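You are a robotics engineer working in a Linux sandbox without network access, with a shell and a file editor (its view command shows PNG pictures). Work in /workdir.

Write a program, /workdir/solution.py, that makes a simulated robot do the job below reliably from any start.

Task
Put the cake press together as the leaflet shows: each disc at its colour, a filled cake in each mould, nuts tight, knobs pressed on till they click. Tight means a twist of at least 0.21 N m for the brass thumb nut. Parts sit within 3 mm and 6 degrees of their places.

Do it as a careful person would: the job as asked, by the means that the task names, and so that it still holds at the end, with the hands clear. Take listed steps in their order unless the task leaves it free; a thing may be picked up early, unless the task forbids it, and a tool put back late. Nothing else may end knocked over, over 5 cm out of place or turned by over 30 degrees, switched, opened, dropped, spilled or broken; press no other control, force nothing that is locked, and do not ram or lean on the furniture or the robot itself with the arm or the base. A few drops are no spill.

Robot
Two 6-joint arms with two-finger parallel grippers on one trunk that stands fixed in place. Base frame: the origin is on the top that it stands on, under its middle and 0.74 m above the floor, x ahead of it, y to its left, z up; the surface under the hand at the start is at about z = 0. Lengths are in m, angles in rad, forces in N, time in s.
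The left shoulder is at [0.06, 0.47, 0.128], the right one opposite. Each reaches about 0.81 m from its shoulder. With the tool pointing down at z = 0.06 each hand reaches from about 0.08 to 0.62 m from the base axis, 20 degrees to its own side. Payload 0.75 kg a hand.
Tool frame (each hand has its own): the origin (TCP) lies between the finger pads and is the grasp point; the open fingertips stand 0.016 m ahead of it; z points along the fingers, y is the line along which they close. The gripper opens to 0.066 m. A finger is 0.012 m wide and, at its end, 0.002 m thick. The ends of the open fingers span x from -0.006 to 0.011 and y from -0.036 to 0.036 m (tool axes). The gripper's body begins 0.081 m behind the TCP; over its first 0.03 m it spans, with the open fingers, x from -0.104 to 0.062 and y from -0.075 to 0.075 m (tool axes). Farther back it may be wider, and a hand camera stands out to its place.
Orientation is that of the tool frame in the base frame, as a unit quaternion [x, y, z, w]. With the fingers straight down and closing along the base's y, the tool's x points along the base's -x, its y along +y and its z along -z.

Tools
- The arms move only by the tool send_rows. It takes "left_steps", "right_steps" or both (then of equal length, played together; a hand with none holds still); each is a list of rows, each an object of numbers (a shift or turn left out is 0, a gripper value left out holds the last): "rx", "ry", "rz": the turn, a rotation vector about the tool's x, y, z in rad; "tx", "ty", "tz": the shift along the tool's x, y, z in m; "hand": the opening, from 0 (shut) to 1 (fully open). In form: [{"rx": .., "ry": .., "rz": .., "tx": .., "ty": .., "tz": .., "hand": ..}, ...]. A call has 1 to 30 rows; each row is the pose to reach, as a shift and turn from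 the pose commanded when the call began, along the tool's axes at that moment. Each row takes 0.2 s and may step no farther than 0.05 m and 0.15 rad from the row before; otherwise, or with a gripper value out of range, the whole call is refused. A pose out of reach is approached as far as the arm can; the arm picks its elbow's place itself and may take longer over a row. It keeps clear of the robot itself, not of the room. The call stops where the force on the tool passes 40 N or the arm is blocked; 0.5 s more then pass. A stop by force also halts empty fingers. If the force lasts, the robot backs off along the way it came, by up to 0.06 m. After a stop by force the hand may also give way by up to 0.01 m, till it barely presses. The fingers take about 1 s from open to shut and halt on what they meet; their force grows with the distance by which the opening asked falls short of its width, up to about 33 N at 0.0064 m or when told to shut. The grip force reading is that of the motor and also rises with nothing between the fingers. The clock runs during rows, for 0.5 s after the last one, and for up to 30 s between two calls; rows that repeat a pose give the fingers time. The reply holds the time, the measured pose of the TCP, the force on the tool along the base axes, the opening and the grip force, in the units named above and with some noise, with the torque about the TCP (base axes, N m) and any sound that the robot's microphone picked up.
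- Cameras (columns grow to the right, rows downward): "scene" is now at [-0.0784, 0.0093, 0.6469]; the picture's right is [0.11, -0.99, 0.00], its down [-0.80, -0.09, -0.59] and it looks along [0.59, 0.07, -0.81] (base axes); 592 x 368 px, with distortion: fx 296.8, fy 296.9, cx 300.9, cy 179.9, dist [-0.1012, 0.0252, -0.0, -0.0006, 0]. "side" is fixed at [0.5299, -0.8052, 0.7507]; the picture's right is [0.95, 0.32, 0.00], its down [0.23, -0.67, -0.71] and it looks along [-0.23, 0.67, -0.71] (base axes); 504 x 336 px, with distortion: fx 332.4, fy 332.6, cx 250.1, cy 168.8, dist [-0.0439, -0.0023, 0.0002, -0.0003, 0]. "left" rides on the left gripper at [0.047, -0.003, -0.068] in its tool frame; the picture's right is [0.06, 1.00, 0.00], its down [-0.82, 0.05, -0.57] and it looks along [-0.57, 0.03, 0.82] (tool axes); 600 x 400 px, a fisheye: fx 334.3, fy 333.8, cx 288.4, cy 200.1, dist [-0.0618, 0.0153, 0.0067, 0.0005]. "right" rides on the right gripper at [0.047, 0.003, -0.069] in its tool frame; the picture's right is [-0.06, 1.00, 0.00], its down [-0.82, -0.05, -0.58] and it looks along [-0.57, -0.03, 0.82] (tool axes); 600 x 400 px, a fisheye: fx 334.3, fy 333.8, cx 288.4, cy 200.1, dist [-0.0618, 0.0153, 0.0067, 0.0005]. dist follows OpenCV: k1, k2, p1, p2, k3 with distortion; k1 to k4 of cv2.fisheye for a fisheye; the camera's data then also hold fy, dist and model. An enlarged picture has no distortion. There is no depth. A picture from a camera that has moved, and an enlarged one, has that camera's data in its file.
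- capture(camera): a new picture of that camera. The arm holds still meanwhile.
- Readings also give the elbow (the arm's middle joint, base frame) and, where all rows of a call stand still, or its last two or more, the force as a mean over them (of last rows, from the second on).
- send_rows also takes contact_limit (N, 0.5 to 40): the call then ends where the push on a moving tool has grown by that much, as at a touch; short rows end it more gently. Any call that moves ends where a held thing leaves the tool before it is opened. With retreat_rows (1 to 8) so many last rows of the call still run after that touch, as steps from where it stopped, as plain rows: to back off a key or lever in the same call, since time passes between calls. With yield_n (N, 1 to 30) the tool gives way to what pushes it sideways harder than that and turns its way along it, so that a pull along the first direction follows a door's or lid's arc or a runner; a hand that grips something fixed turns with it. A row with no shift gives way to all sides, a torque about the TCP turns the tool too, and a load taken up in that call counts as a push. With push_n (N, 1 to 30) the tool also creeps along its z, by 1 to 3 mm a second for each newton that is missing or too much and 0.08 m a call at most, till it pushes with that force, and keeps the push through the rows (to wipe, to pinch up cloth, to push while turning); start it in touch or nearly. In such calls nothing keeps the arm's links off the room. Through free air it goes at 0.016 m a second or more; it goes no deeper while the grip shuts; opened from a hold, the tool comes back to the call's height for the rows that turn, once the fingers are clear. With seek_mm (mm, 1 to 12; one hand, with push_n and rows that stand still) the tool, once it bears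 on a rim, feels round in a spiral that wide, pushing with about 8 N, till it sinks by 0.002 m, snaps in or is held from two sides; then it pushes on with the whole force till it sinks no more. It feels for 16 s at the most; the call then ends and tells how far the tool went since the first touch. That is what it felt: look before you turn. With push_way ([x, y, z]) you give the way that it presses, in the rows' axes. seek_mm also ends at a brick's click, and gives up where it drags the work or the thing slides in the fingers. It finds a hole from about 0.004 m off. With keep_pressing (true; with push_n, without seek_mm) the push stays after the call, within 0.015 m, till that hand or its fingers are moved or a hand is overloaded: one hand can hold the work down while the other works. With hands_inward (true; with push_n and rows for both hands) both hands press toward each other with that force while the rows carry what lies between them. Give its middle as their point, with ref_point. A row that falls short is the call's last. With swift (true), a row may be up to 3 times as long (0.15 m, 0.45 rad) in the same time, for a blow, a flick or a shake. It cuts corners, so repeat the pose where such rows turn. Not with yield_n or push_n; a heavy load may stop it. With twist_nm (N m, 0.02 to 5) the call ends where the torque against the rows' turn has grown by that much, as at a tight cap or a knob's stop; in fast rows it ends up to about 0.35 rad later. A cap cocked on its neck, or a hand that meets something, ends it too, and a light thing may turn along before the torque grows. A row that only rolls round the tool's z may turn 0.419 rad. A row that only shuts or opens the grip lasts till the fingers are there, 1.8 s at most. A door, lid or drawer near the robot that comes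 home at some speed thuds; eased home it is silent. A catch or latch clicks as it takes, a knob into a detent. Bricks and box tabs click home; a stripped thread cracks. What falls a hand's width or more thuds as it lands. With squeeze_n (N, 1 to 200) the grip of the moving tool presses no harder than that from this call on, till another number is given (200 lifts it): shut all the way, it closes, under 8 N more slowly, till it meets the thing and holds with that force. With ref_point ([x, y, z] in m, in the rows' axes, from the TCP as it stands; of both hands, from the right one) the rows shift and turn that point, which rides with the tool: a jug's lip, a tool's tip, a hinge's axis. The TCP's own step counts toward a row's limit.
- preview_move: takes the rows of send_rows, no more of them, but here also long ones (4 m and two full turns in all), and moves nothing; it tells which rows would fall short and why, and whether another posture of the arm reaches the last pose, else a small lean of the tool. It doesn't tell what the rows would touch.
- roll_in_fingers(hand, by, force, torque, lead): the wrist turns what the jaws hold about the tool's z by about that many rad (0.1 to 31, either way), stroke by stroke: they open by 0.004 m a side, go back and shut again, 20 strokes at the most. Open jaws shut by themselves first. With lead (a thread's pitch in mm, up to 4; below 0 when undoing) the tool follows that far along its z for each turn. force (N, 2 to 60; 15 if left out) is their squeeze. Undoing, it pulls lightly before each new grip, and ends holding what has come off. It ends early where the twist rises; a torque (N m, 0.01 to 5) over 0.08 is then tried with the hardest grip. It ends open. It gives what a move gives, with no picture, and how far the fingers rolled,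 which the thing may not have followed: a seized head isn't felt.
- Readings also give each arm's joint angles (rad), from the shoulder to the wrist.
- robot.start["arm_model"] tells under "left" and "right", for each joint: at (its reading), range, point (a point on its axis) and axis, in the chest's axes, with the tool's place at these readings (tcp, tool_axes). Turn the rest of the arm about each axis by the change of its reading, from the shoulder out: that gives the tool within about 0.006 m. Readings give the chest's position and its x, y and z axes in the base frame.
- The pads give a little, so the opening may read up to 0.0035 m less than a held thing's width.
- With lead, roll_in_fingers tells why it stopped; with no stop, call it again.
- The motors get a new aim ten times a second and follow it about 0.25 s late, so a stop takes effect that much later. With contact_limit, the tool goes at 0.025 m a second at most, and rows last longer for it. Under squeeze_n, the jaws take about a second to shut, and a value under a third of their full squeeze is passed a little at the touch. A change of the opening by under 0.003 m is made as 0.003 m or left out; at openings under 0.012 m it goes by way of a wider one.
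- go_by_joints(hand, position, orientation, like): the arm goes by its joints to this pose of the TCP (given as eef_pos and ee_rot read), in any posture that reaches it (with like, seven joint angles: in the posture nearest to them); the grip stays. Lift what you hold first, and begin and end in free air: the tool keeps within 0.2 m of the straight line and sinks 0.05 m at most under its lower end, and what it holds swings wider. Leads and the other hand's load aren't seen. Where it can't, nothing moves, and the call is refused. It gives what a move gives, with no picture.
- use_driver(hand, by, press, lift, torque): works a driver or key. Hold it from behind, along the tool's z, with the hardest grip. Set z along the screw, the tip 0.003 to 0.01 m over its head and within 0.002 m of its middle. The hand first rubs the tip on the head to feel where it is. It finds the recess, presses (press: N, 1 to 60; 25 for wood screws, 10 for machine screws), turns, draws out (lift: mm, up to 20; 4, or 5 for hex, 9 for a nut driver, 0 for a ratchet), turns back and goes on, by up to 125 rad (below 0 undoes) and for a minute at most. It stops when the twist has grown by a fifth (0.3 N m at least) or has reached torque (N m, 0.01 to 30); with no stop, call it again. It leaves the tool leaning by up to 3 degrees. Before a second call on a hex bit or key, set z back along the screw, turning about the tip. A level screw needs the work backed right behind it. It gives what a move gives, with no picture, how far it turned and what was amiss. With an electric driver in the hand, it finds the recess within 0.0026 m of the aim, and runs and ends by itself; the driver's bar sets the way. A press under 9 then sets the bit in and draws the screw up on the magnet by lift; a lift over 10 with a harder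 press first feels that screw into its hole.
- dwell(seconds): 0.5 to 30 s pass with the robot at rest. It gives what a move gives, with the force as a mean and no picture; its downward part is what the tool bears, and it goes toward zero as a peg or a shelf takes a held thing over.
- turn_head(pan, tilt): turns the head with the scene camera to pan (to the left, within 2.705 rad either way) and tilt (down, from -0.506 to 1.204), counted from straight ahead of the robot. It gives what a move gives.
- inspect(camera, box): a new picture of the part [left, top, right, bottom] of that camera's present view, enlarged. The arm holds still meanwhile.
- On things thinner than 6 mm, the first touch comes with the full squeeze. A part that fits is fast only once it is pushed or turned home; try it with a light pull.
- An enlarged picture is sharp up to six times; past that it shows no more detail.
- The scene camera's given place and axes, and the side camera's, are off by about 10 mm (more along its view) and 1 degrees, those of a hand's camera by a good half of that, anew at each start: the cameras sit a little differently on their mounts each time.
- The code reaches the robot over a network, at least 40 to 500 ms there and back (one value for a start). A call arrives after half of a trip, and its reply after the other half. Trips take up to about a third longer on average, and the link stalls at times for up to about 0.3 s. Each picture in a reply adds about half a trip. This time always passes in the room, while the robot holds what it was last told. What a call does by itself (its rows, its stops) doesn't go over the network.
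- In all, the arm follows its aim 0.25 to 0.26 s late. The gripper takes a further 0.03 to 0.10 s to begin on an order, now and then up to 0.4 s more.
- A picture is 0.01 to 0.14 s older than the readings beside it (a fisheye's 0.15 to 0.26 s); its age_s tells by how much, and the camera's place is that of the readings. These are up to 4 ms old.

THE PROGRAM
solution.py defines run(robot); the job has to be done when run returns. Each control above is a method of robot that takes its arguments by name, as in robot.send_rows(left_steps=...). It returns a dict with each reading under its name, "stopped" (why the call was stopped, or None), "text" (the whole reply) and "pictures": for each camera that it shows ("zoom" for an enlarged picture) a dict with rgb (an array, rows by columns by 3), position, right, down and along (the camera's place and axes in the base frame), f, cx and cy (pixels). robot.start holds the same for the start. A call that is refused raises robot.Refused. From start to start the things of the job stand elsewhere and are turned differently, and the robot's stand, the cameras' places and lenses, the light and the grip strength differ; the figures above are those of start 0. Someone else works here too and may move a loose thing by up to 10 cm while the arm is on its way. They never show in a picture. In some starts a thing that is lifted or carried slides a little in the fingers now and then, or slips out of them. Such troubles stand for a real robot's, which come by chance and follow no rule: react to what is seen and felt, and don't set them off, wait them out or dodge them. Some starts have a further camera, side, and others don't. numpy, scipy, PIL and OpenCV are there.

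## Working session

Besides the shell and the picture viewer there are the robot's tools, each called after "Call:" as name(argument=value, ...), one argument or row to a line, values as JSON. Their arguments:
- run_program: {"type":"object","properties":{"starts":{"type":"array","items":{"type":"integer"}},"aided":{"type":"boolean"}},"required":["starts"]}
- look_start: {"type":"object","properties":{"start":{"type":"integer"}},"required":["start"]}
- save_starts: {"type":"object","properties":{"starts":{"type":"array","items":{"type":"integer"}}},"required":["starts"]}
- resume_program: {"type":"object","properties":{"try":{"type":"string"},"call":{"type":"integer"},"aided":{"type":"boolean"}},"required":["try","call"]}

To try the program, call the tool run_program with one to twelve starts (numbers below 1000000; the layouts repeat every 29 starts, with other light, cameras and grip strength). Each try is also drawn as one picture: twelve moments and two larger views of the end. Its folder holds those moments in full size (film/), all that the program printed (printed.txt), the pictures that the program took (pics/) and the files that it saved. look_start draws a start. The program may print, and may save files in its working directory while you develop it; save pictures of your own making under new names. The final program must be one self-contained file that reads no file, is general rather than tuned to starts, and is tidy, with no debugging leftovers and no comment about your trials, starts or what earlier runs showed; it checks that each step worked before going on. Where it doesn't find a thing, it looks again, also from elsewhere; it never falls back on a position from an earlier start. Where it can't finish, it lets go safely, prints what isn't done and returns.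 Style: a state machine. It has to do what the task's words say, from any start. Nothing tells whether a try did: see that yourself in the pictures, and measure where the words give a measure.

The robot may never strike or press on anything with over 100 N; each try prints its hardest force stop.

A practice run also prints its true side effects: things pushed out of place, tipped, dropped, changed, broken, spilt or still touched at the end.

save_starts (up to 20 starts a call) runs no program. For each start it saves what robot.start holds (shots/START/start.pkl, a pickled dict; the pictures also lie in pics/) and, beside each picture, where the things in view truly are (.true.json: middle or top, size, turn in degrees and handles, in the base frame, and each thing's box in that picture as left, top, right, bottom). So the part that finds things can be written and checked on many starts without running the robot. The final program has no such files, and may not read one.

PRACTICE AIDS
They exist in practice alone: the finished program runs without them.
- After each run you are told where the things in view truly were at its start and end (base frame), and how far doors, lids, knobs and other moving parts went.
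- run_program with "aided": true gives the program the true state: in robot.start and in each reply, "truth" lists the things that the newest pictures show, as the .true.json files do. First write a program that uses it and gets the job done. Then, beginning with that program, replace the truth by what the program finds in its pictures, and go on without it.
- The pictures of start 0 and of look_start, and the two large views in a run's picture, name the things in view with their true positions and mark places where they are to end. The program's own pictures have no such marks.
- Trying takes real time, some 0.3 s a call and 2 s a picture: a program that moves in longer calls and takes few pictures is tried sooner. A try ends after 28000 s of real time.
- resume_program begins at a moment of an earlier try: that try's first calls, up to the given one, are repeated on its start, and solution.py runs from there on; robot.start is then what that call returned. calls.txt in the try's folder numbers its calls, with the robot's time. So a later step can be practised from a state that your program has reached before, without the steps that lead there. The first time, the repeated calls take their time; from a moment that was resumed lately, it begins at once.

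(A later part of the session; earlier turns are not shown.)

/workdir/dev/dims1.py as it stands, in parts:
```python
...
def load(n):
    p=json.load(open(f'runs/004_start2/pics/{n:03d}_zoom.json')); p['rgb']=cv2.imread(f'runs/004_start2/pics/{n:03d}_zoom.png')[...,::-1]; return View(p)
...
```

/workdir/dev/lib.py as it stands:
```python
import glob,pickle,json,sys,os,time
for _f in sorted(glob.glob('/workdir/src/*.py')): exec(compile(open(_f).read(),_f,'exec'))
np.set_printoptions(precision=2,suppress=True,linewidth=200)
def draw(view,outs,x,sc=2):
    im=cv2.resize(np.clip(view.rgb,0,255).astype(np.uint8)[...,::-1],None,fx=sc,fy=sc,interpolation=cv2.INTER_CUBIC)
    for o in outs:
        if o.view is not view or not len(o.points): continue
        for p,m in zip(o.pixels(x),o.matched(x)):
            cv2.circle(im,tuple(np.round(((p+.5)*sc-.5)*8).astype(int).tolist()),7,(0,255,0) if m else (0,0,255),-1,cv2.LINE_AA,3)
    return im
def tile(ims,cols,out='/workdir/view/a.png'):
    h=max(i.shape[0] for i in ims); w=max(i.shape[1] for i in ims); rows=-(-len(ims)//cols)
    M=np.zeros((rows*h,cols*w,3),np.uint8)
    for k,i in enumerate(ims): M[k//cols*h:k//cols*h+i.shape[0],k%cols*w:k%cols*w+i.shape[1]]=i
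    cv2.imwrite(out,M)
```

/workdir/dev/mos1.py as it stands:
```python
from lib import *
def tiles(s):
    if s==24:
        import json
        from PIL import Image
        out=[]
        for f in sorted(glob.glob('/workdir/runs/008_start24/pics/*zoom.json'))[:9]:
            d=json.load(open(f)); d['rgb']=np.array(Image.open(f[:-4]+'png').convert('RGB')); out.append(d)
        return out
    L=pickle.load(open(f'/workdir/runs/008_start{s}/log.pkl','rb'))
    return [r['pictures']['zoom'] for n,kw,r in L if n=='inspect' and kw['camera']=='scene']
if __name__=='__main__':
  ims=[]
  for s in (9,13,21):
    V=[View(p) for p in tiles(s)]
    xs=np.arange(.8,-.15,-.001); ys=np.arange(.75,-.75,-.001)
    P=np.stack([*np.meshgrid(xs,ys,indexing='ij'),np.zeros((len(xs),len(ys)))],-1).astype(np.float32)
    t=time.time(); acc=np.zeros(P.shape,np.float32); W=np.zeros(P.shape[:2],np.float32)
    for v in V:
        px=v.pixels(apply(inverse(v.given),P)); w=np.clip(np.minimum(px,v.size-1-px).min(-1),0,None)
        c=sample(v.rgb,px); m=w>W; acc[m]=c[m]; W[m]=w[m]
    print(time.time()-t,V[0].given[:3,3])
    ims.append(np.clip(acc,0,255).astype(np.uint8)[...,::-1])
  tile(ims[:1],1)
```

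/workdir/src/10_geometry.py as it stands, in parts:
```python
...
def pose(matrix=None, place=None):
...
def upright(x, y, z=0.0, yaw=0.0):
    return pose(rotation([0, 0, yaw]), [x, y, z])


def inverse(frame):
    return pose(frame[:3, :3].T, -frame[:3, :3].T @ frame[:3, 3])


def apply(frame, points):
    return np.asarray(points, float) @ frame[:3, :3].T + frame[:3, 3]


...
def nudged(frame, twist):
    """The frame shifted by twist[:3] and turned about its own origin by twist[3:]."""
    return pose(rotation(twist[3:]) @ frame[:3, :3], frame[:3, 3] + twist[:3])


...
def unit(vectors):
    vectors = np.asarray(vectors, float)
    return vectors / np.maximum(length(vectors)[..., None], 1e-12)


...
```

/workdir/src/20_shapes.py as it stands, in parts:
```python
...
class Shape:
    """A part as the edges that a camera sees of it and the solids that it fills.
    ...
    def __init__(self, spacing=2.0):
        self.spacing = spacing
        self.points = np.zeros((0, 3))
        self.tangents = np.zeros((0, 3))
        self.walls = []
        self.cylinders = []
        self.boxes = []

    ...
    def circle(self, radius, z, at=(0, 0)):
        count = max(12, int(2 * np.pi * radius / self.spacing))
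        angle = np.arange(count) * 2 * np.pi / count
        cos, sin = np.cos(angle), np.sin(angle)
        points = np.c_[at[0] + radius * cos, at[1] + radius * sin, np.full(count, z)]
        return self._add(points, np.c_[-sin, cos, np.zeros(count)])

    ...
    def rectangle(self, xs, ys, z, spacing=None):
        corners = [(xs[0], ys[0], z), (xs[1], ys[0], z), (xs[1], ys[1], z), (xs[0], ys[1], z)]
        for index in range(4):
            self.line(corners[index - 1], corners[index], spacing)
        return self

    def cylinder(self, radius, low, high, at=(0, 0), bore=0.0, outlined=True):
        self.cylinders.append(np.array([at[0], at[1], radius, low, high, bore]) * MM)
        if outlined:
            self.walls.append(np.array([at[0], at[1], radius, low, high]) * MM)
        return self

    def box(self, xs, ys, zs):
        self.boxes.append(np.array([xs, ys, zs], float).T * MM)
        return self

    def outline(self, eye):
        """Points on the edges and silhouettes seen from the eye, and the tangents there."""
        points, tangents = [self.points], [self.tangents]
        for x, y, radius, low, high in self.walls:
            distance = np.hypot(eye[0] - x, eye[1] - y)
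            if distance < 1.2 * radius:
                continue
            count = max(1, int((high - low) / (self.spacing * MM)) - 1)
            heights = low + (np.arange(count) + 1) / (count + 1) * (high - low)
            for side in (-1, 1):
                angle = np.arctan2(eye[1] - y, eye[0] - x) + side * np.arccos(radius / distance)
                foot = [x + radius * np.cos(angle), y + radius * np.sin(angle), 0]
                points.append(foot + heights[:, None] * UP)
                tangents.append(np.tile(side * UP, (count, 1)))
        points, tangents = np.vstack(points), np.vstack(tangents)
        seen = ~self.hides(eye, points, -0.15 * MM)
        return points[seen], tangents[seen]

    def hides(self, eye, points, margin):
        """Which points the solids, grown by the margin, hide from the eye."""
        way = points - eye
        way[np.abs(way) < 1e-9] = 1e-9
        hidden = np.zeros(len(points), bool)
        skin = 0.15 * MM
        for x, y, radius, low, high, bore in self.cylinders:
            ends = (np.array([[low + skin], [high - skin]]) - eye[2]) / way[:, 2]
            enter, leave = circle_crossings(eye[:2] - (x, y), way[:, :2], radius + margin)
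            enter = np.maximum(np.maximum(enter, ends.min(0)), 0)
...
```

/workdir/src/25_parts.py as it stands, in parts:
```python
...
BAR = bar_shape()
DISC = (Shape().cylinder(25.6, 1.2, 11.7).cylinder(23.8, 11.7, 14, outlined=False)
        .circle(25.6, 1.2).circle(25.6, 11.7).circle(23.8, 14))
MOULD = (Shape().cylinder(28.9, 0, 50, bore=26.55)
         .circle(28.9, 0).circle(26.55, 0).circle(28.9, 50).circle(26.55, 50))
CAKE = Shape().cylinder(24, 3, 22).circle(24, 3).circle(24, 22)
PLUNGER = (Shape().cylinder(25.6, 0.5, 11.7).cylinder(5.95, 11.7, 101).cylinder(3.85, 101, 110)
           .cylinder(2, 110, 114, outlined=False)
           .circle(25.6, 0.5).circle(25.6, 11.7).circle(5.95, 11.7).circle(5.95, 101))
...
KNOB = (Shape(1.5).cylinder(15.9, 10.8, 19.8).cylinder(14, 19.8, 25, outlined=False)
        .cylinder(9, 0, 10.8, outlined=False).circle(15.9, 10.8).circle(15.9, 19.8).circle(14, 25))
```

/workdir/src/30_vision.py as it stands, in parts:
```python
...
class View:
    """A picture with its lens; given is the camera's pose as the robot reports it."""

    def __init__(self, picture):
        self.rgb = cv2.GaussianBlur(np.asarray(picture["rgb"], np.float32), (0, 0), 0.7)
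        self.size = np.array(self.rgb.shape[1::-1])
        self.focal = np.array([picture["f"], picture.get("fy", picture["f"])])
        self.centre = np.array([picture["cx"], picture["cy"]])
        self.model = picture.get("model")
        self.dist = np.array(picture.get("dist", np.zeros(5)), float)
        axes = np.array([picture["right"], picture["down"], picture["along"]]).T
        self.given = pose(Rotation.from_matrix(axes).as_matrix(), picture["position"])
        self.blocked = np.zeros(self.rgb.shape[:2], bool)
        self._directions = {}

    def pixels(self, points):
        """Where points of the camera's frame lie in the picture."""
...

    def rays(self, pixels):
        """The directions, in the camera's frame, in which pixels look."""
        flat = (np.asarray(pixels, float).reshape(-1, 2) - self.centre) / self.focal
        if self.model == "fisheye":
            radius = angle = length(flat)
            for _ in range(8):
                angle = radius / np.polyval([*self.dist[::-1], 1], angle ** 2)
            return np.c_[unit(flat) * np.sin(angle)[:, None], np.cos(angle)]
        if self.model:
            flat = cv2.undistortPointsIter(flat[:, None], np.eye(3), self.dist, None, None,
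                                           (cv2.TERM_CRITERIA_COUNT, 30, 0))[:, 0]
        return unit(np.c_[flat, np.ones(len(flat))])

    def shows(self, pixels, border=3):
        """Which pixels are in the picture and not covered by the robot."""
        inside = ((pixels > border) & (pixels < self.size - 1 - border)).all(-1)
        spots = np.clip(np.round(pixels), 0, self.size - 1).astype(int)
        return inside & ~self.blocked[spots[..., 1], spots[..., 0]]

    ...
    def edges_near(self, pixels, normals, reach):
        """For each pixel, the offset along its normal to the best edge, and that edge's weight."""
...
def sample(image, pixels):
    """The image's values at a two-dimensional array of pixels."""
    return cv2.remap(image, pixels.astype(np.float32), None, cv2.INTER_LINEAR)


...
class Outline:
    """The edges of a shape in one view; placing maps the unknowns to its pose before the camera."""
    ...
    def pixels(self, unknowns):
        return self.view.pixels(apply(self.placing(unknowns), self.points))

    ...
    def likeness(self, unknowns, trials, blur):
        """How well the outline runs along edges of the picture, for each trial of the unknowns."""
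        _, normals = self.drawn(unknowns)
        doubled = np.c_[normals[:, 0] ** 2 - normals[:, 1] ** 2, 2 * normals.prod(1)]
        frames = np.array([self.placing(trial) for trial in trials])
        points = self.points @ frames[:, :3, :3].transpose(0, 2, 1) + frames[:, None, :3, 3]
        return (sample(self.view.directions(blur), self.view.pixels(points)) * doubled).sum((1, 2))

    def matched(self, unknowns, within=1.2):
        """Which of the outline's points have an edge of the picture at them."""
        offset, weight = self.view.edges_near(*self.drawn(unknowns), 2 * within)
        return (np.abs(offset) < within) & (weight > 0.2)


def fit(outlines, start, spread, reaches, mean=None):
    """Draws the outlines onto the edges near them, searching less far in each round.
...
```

View /workdir/view/a.png

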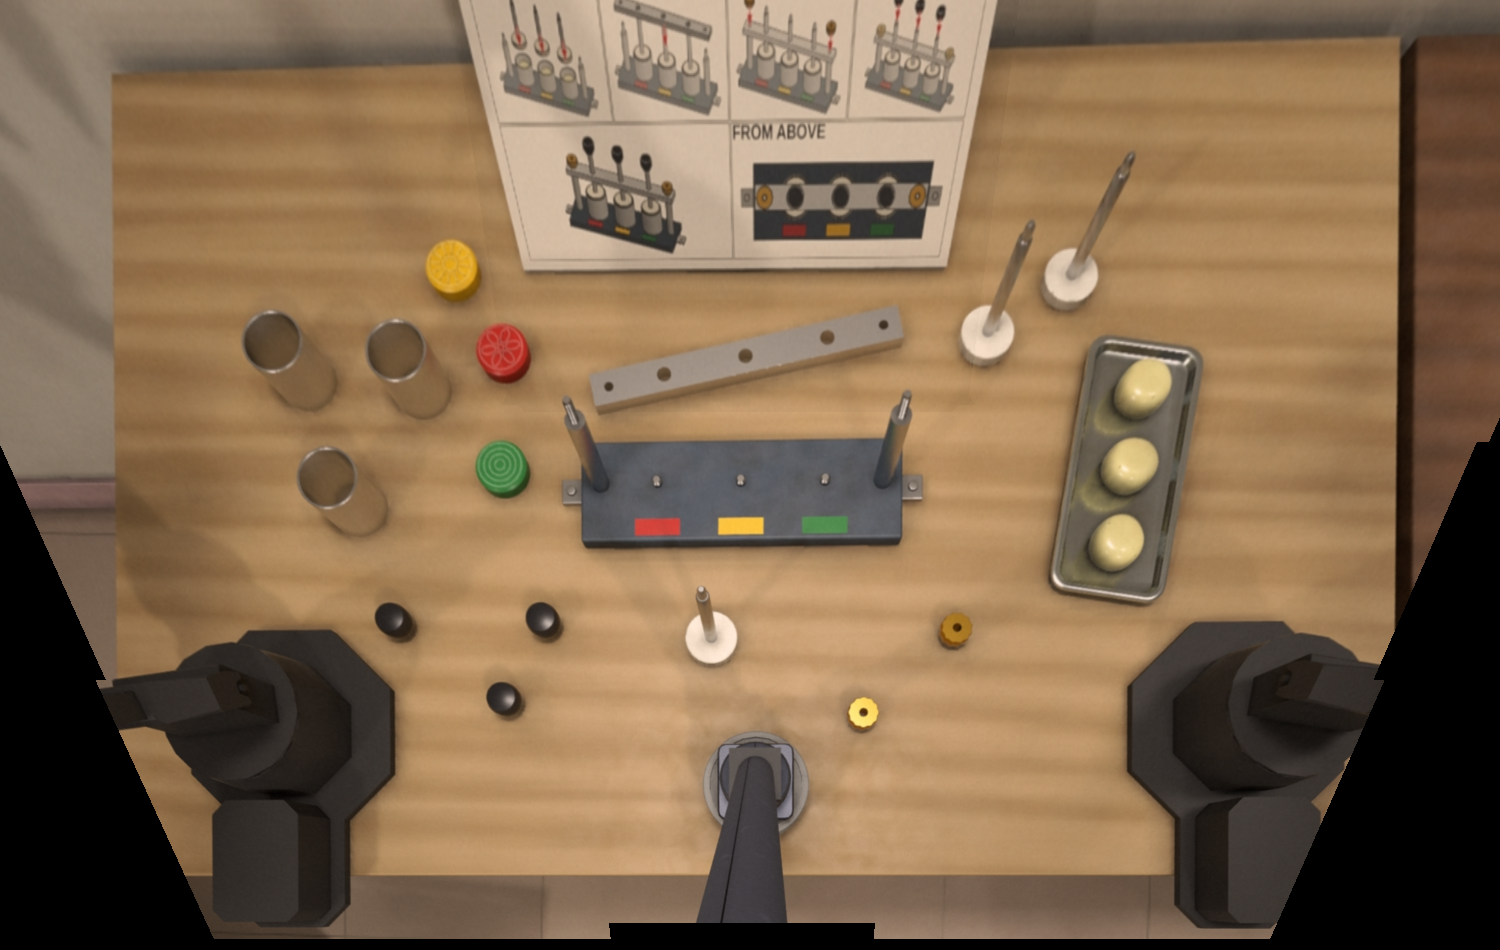

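```bash
cd /workdir; python3 - <<'E'
import re
p='src/20_shapes.py'; s=open(p).read()
s=s.replace("""        self.walls = []
""","""        self.walls = []
        self.bulges = []
""")
s=s.replace("""    def box(self, xs, ys, zs):""","""    def bulge(self, radius, z, rounding):
        \"\"\"A wall that is widest at the height z and rounds off above and below.\"\"\"
        self.bulges.append(np.array([radius - rounding, z, rounding]) * MM)
        return self

    def box(self, xs, ys, zs):""")
s=s.replace("""        seen = ~self.hides(eye, points, -0.15 * MM)
        return points[seen], tangents[seen]
""","""        seen = ~self.hides(eye, points, -0.15 * MM)
        points, tangents = points[seen], tangents[seen]
        for core, z, rounding in self.bulges:
            angle = np.arange(0, 2 * np.pi, self.spacing * MM / (core + rounding))
            outward = np.c_[np.cos(angle), np.sin(angle), 0 * angle]
            away, above = outward @ eye - core, eye[2] - z
            slope = (np.arctan2(above, away) - np.arccos(rounding / np.hypot(away, above)))[:, None]
            rim = outward * (core + rounding * np.cos(slope)) + UP * (z + rounding * np.sin(slope))
            points = np.vstack([points, rim])
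            tangents = np.vstack([tangents, unit(np.roll(rim, -1, 0) - np.roll(rim, 1, 0))])
        return points, tangents
""")
open(p,'w').write(s)
p='src/25_parts.py'; s=open(p).read()
s=s.replace("CAKE = Shape().cylinder(24, 3, 22).circle(24, 3).circle(24, 22)","CAKE = Shape().cylinder(24, 0, 25, outlined=False).bulge(24, 13, 12)")
open(p,'w').write(s)
p='src/30_vision.py'; s=open(p).read()
s=s.replace('''"""A picture with its lens; given is the camera's pose as the robot reports it."""''','''"""A picture with its lens, the pose given for its camera and the best estimate of that pose."""''')
s=s.replace("""        self.blocked = np.zeros""","""        self.camera = self.given
        self.blocked = np.zeros""")
s=s.replace('''    def rays(self, pixels):''','''    def project(self, points):
        """Where points of the room lie in the picture."""
        return self.pixels(apply(inverse(self.camera), points))

    def rays(self, pixels):''')
open(p,'w').write(s)
E
cat > dev/oct1.py <<'E'
from mos1 import *
SH={'disc':DISC,'mould':MOULD,'plunger':PLUNGER,'bar':BAR,'knob':KNOB}
def truth(s):
    T={}
    for f in glob.glob(f'/workdir/shots/{s%29}/pics/*.true.json'):
        for t in json.load(open(f))['things']: T[t['name'],tuple(t['centre'])]=t
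    return list(T.values())
if __name__=='__main__':
  ims=[];res={}
  for s in (9,13,21,24):
    V=[View(p) for p in tiles(s)]; G=V[4].given
    cor=lambda x:nudged(G,x[:6])@inverse(G)
    outs=[]
    for v in V:
        P=[];Tn=[]
        for t in truth(s):
            k=t['name'].split()[-1]
            if k not in SH: continue
            F=upright(*t['centre'][:2],0,(t['yaw']+90)*DEG); p,tn=SH[k].outline(apply(inverse(F),G[:3,3])); P.append(apply(F,p)); Tn.append(tn@F[:3,:3].T)
        P=np.vstack(P);Tn=np.vstack(Tn); m=v.shows(v.project(P),20)
        if m.sum(): outs.append(Outline(v,P[m],Tn[m],lambda x,v=v:inverse(cor(x)@v.given)))
    g=np.arange(-3,3.01,.25)*DEG
    tr=np.array([[0,0,z,a,b,c] for a in g for b in g for c in np.array([-1.5,-.75,0,.75,1.5])*DEG for z in (-.015,0,.015)])
    sub=[Outline(o.view,o.points[::4],o.tangents[::4],o.placing) for o in outs]
    sc=sum(o.likeness(np.zeros(6),tr,3) for o in sub)
    x,C=fit(outs,tr[sc.argmax()],[.02]*3+[.03]*3,[10,8,6,6,5,4,3,3,2,2,2])
    print(s,x*1000,np.mean(np.hstack([o.matched(x) for o in outs])))
    res[s]=cor(x)
    for v in V: v.camera=cor(x)@v.given
    if s in(9,13):
      for cx,cy in ((.06,.42),(0.03,0),(.06,-.42)):
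        xs=cx+np.arange(.13,-.1301,-.0005); ys=cy+np.arange(.1,-.1001,-.0005)
        P=np.stack([*np.meshgrid(xs,ys,indexing='ij'),np.zeros((len(xs),len(ys)))],-1); acc=np.zeros(P.shape,np.float32); W=np.zeros(P.shape[:2])
        for v in V:
            px=v.project(P); w=np.clip(np.minimum(px,v.size-1-px).min(-1),0,None); c=sample(v.rgb,px); m=w>W; acc[m]=c[m]; W[m]=w[m]
        im=np.clip(255*(acc/255)**.7,0,255).astype(np.uint8)[...,::-1].copy()
        for i in range(20,len(xs),40): im[i,::4]=(0,255,0); cv2.putText(im,str(round(xs[i]*1000)),(2,i-2),0,.4,(0,0,255),1)
        for i in range(0,len(ys),40): im[::4,i]=(0,255,0); cv2.putText(im,str(round(ys[i]*1000)),(i+2,10),0,.35,(0,0,255),1)
        ims.append(im)
  pickle.dump(res,open('oct1.pkl','wb')); tile(ims,3)
E
cd dev && time python3 oct1.py
```

```text
9 [-4.89 -7.3   6.6  21.47  8.84 -0.88] 0.8535903883766415
13 [ -8.01  -9.11   8.62 -14.9  -13.67  30.39] 0.8570632488158262
21 [ 5.82  1.5  -4.16 -7.4  -9.95 -0.04] 0.8434163701067615
24 [ 1.58 -7.21 12.07 12.25 -4.28 -0.58] 0.8541909196740396
real	0m8.474s
user	0m8.183s
sys	0m0.580s
```

View /workdir/view/a.png

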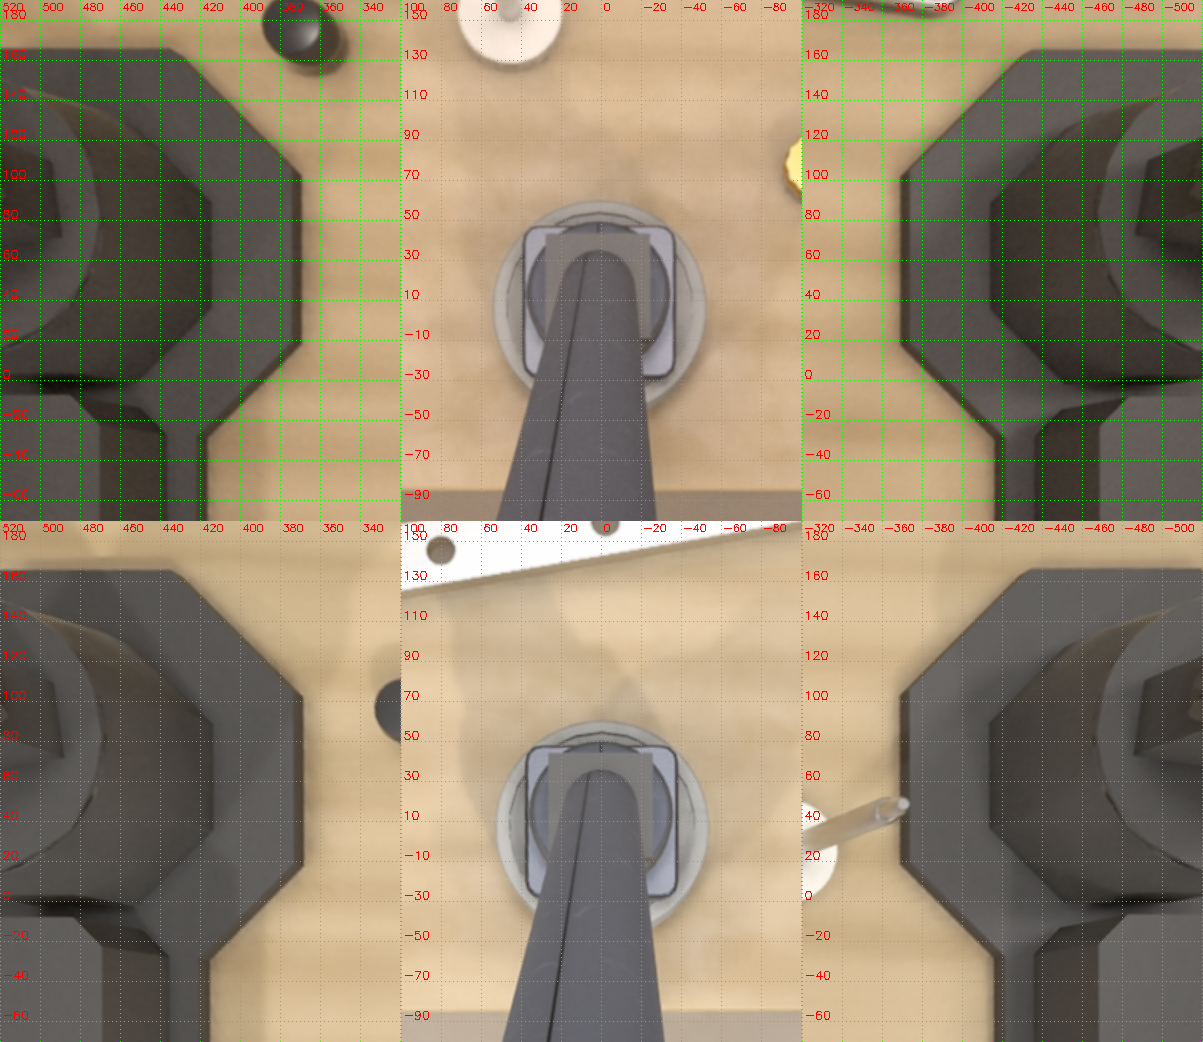

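```bash
cd /workdir/dev; cat > side1.py <<'E'
from oct1 import *
for s in (9,):
    L=pickle.load(open(f'/workdir/runs/008_start{s}/log.pkl','rb'))
    V=[View(r['pictures']['zoom']) for n,kw,r in L if n=='inspect' and kw['camera']=='side']; G=V[0].given
    cor=lambda x:nudged(G,x[:6])@inverse(G); outs=[]
    for v in V:
        P=[];Tn=[]
        for t in truth(s):
            k=t['name'].split()[-1]
            if k not in SH: continue
            F=upright(*t['centre'][:2],0,(t['yaw']+90)*DEG); p,tn=SH[k].outline(apply(inverse(F),G[:3,3])); P.append(apply(F,p)); Tn.append(tn@F[:3,:3].T)
        P=np.vstack(P);Tn=np.vstack(Tn); m=v.shows(v.project(P),20)
        if m.sum(): outs.append(Outline(v,P[m],Tn[m],lambda x,v=v:inverse(cor(x)@v.given)))
    g=np.arange(-2.5,2.51,.25)*DEG
    tr=np.array([[0,0,0,a,b,c] for a in g for b in g for c in g])
    sc=sum(Outline(o.view,o.points[::4],o.tangents[::4],o.placing).likeness(np.zeros(6),tr,3) for o in outs)
    x,C=fit(outs,tr[sc.argmax()],[.02]*3+[.03]*3,[8,6,6,5,4,3,3,2,2,2]); print(x*1000,np.mean(np.hstack([o.matched(x) for o in outs])),G[:3,3])
    for v in V: v.camera=cor(x)@v.given
    ims=[]
    def ring(im,v,c,r,z,col=(0,255,0)):
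        a=np.linspace(0,6.28,60); 
        for p in v.project(np.c_[c[0]+r*np.cos(a),c[1]+r*np.sin(a),z+0*a]): cv2.circle(im,tuple(np.round(p).astype(int).tolist()),0,col,-1)
    for v in V:
        im=np.clip(255*(v.rgb/255)**.7,0,255).astype(np.uint8)[...,::-1].copy()
        ring(im,v,(.035,0),.052,0)
        for z in np.arange(0,.4,.05): ring(im,v,(.035,0),.003,z,(0,0,255))
        ring(im,v,(.06,-.47),.11,.01); ring(im,v,(.06,-.47),.07,.08); ring(im,v,(.06,-.47),.06,.16)
        for z in np.arange(0,.45,.05):
            for y in (.225,-.195): ring(im,v,(.535,y),.003,z,(0,0,255))
        ims.append(im)
    v=View(L[0][2]['pictures']['side']); ims.append(np.clip(v.rgb,0,255).astype(np.uint8)[...,::-1])
    tile(ims,2); pickle.dump(cor(x),open('side1.pkl','wb'))
E
python3 side1.py
```

```text
[-6.25  0.71  6.55  0.61 -7.37 -4.11] 0.9008498583569405 [-0.11 -0.43  0.94]
```

View /workdir/view/a.png

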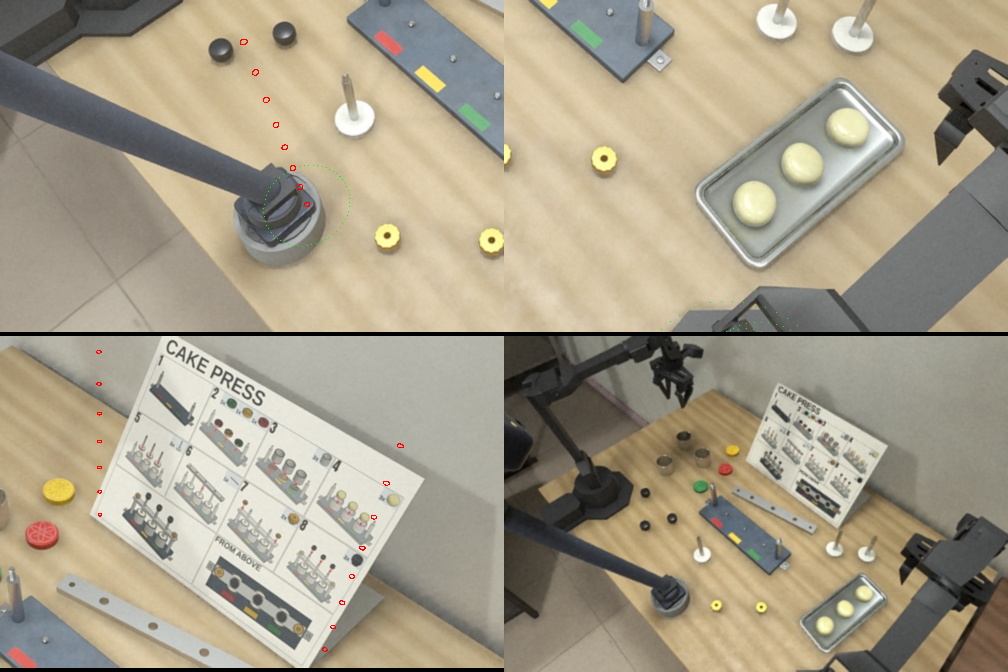

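```bash
cd /workdir/dev; cat > side2.py <<'E'
from oct1 import *
L=pickle.load(open(f'/workdir/runs/008_start9/log.pkl','rb'))
S=[View(r['pictures']['zoom']) for n,kw,r in L if n=='inspect' and kw['camera']=='side']
V=[View(p) for p in tiles(9)]
for v in S: v.camera=pickle.load(open('side1.pkl','rb'))@v.given
for v in V: v.camera=pickle.load(open('oct1.pkl','rb'))[9]@v.given
def hit(v,px,ax,val):
    r=v.camera[:3,:3]@v.rays(px)[0]; e=v.camera[:3,3]; return e+r*(val-e[ax])/r[ax]
a=hit(S[2],(90,514-336),2,0.003); print(a*1000, hit(S[2],(424,145),1,a[1]-.42)*1000, hit(S[2],(384,600-336),2,0)*1000)
print('pole',[hit(S[0],p,1,0)*1000 for p in ((275,185),(140,128),(10,78))])
# tray and cakes
cakes=[t['centre'] for t in truth(9) if 'cake' in t['name']]; cakes.sort(); print(cakes)
yaw=np.arctan2(cakes[2][1]-cakes[0][1],cakes[2][0]-cakes[0][0])
def model(x,eye):
    P=[];T=[]
    for i,c in enumerate(cakes):
        F=upright(c[0]+x[3+2*i]*MM,c[1]+x[4+2*i]*MM,.004); sh=Shape(2*x[0]/24).bulge(x[0],x[1],x[2]); p,t=sh.outline(apply(inverse(F),eye)); P.append(apply(F,p)[:75]);T.append(t[:75])
    return np.vstack(P),np.vstack(T)
x=np.r_[24,13,12.,np.zeros(6)]; x0=x.copy(); sp=np.r_[2,3,3,[.3]*6]; W=[V[5],V[2],S[1]]
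for reach in (4,3,2,2,2):
    A=[];b=[];w=[]
    for v in W:
        P,T=model(x,v.camera[:3,3]); p=v.project(P); n=unit(v.project(P+1e-5*T)-p)[:,::-1]*(1,-1); o,wt=v.edges_near(p,n,reach)
        A.append(np.array([((v.project(model(x+1e-3*e,v.camera[:3,3])[0])-p)*n).sum(1)/1e-3 for e in np.eye(9)]).T); b.append(o); w.append(wt*v.shows(p))
    A,b,w=np.vstack(A),np.hstack(b),np.hstack(w); t=w/(1+(b/reach*2)**2)**2
    x+=np.linalg.solve(A.T*t@A+np.diag(sp**-2.),A.T*t@b-(x-x0)/sp**2)
print(x,np.median(np.abs(b[w>.2])))
ims=[]
for v in (V[5],S[1]):
    F=upright(*cakes[1][:2],0,yaw); sh=Shape().rectangle((-126,126),(-53,53),12); P,T=model(x,v.camera[:3,3])
    o=Outline(v,np.vstack([P,apply(F,sh.points)]),np.vstack([T,sh.tangents@F[:3,:3].T]),lambda x,v=v:inverse(v.camera))
    c=(v.project(np.array(cakes[1]))*2).astype(int); ims.append(draw(v,[o],0,2)[max(0,c[1]-240):c[1]+240,max(0,c[0]-230):c[0]+230])
tile(ims,2)
E
python3 side2.py
```

```text
[522.67 233.82   3.  ] [ 681.93 -186.18  247.3 ] [ 704.38 -192.7     0.  ]
pole [array([ 9.48,  0.  , 93.9 ]), array([-73.63,   0.  , 335.23]), array([-123.92,    0.  ,  471.73])]
[[0.237, -0.349, 0.017], [0.311, -0.362, 0.017], [0.385, -0.374, 0.017]]
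[23.85 12.   12.44  0.01 -0.33 -0.31 -0.07 -0.17 -0.3 ] 0.5404028706252575
```

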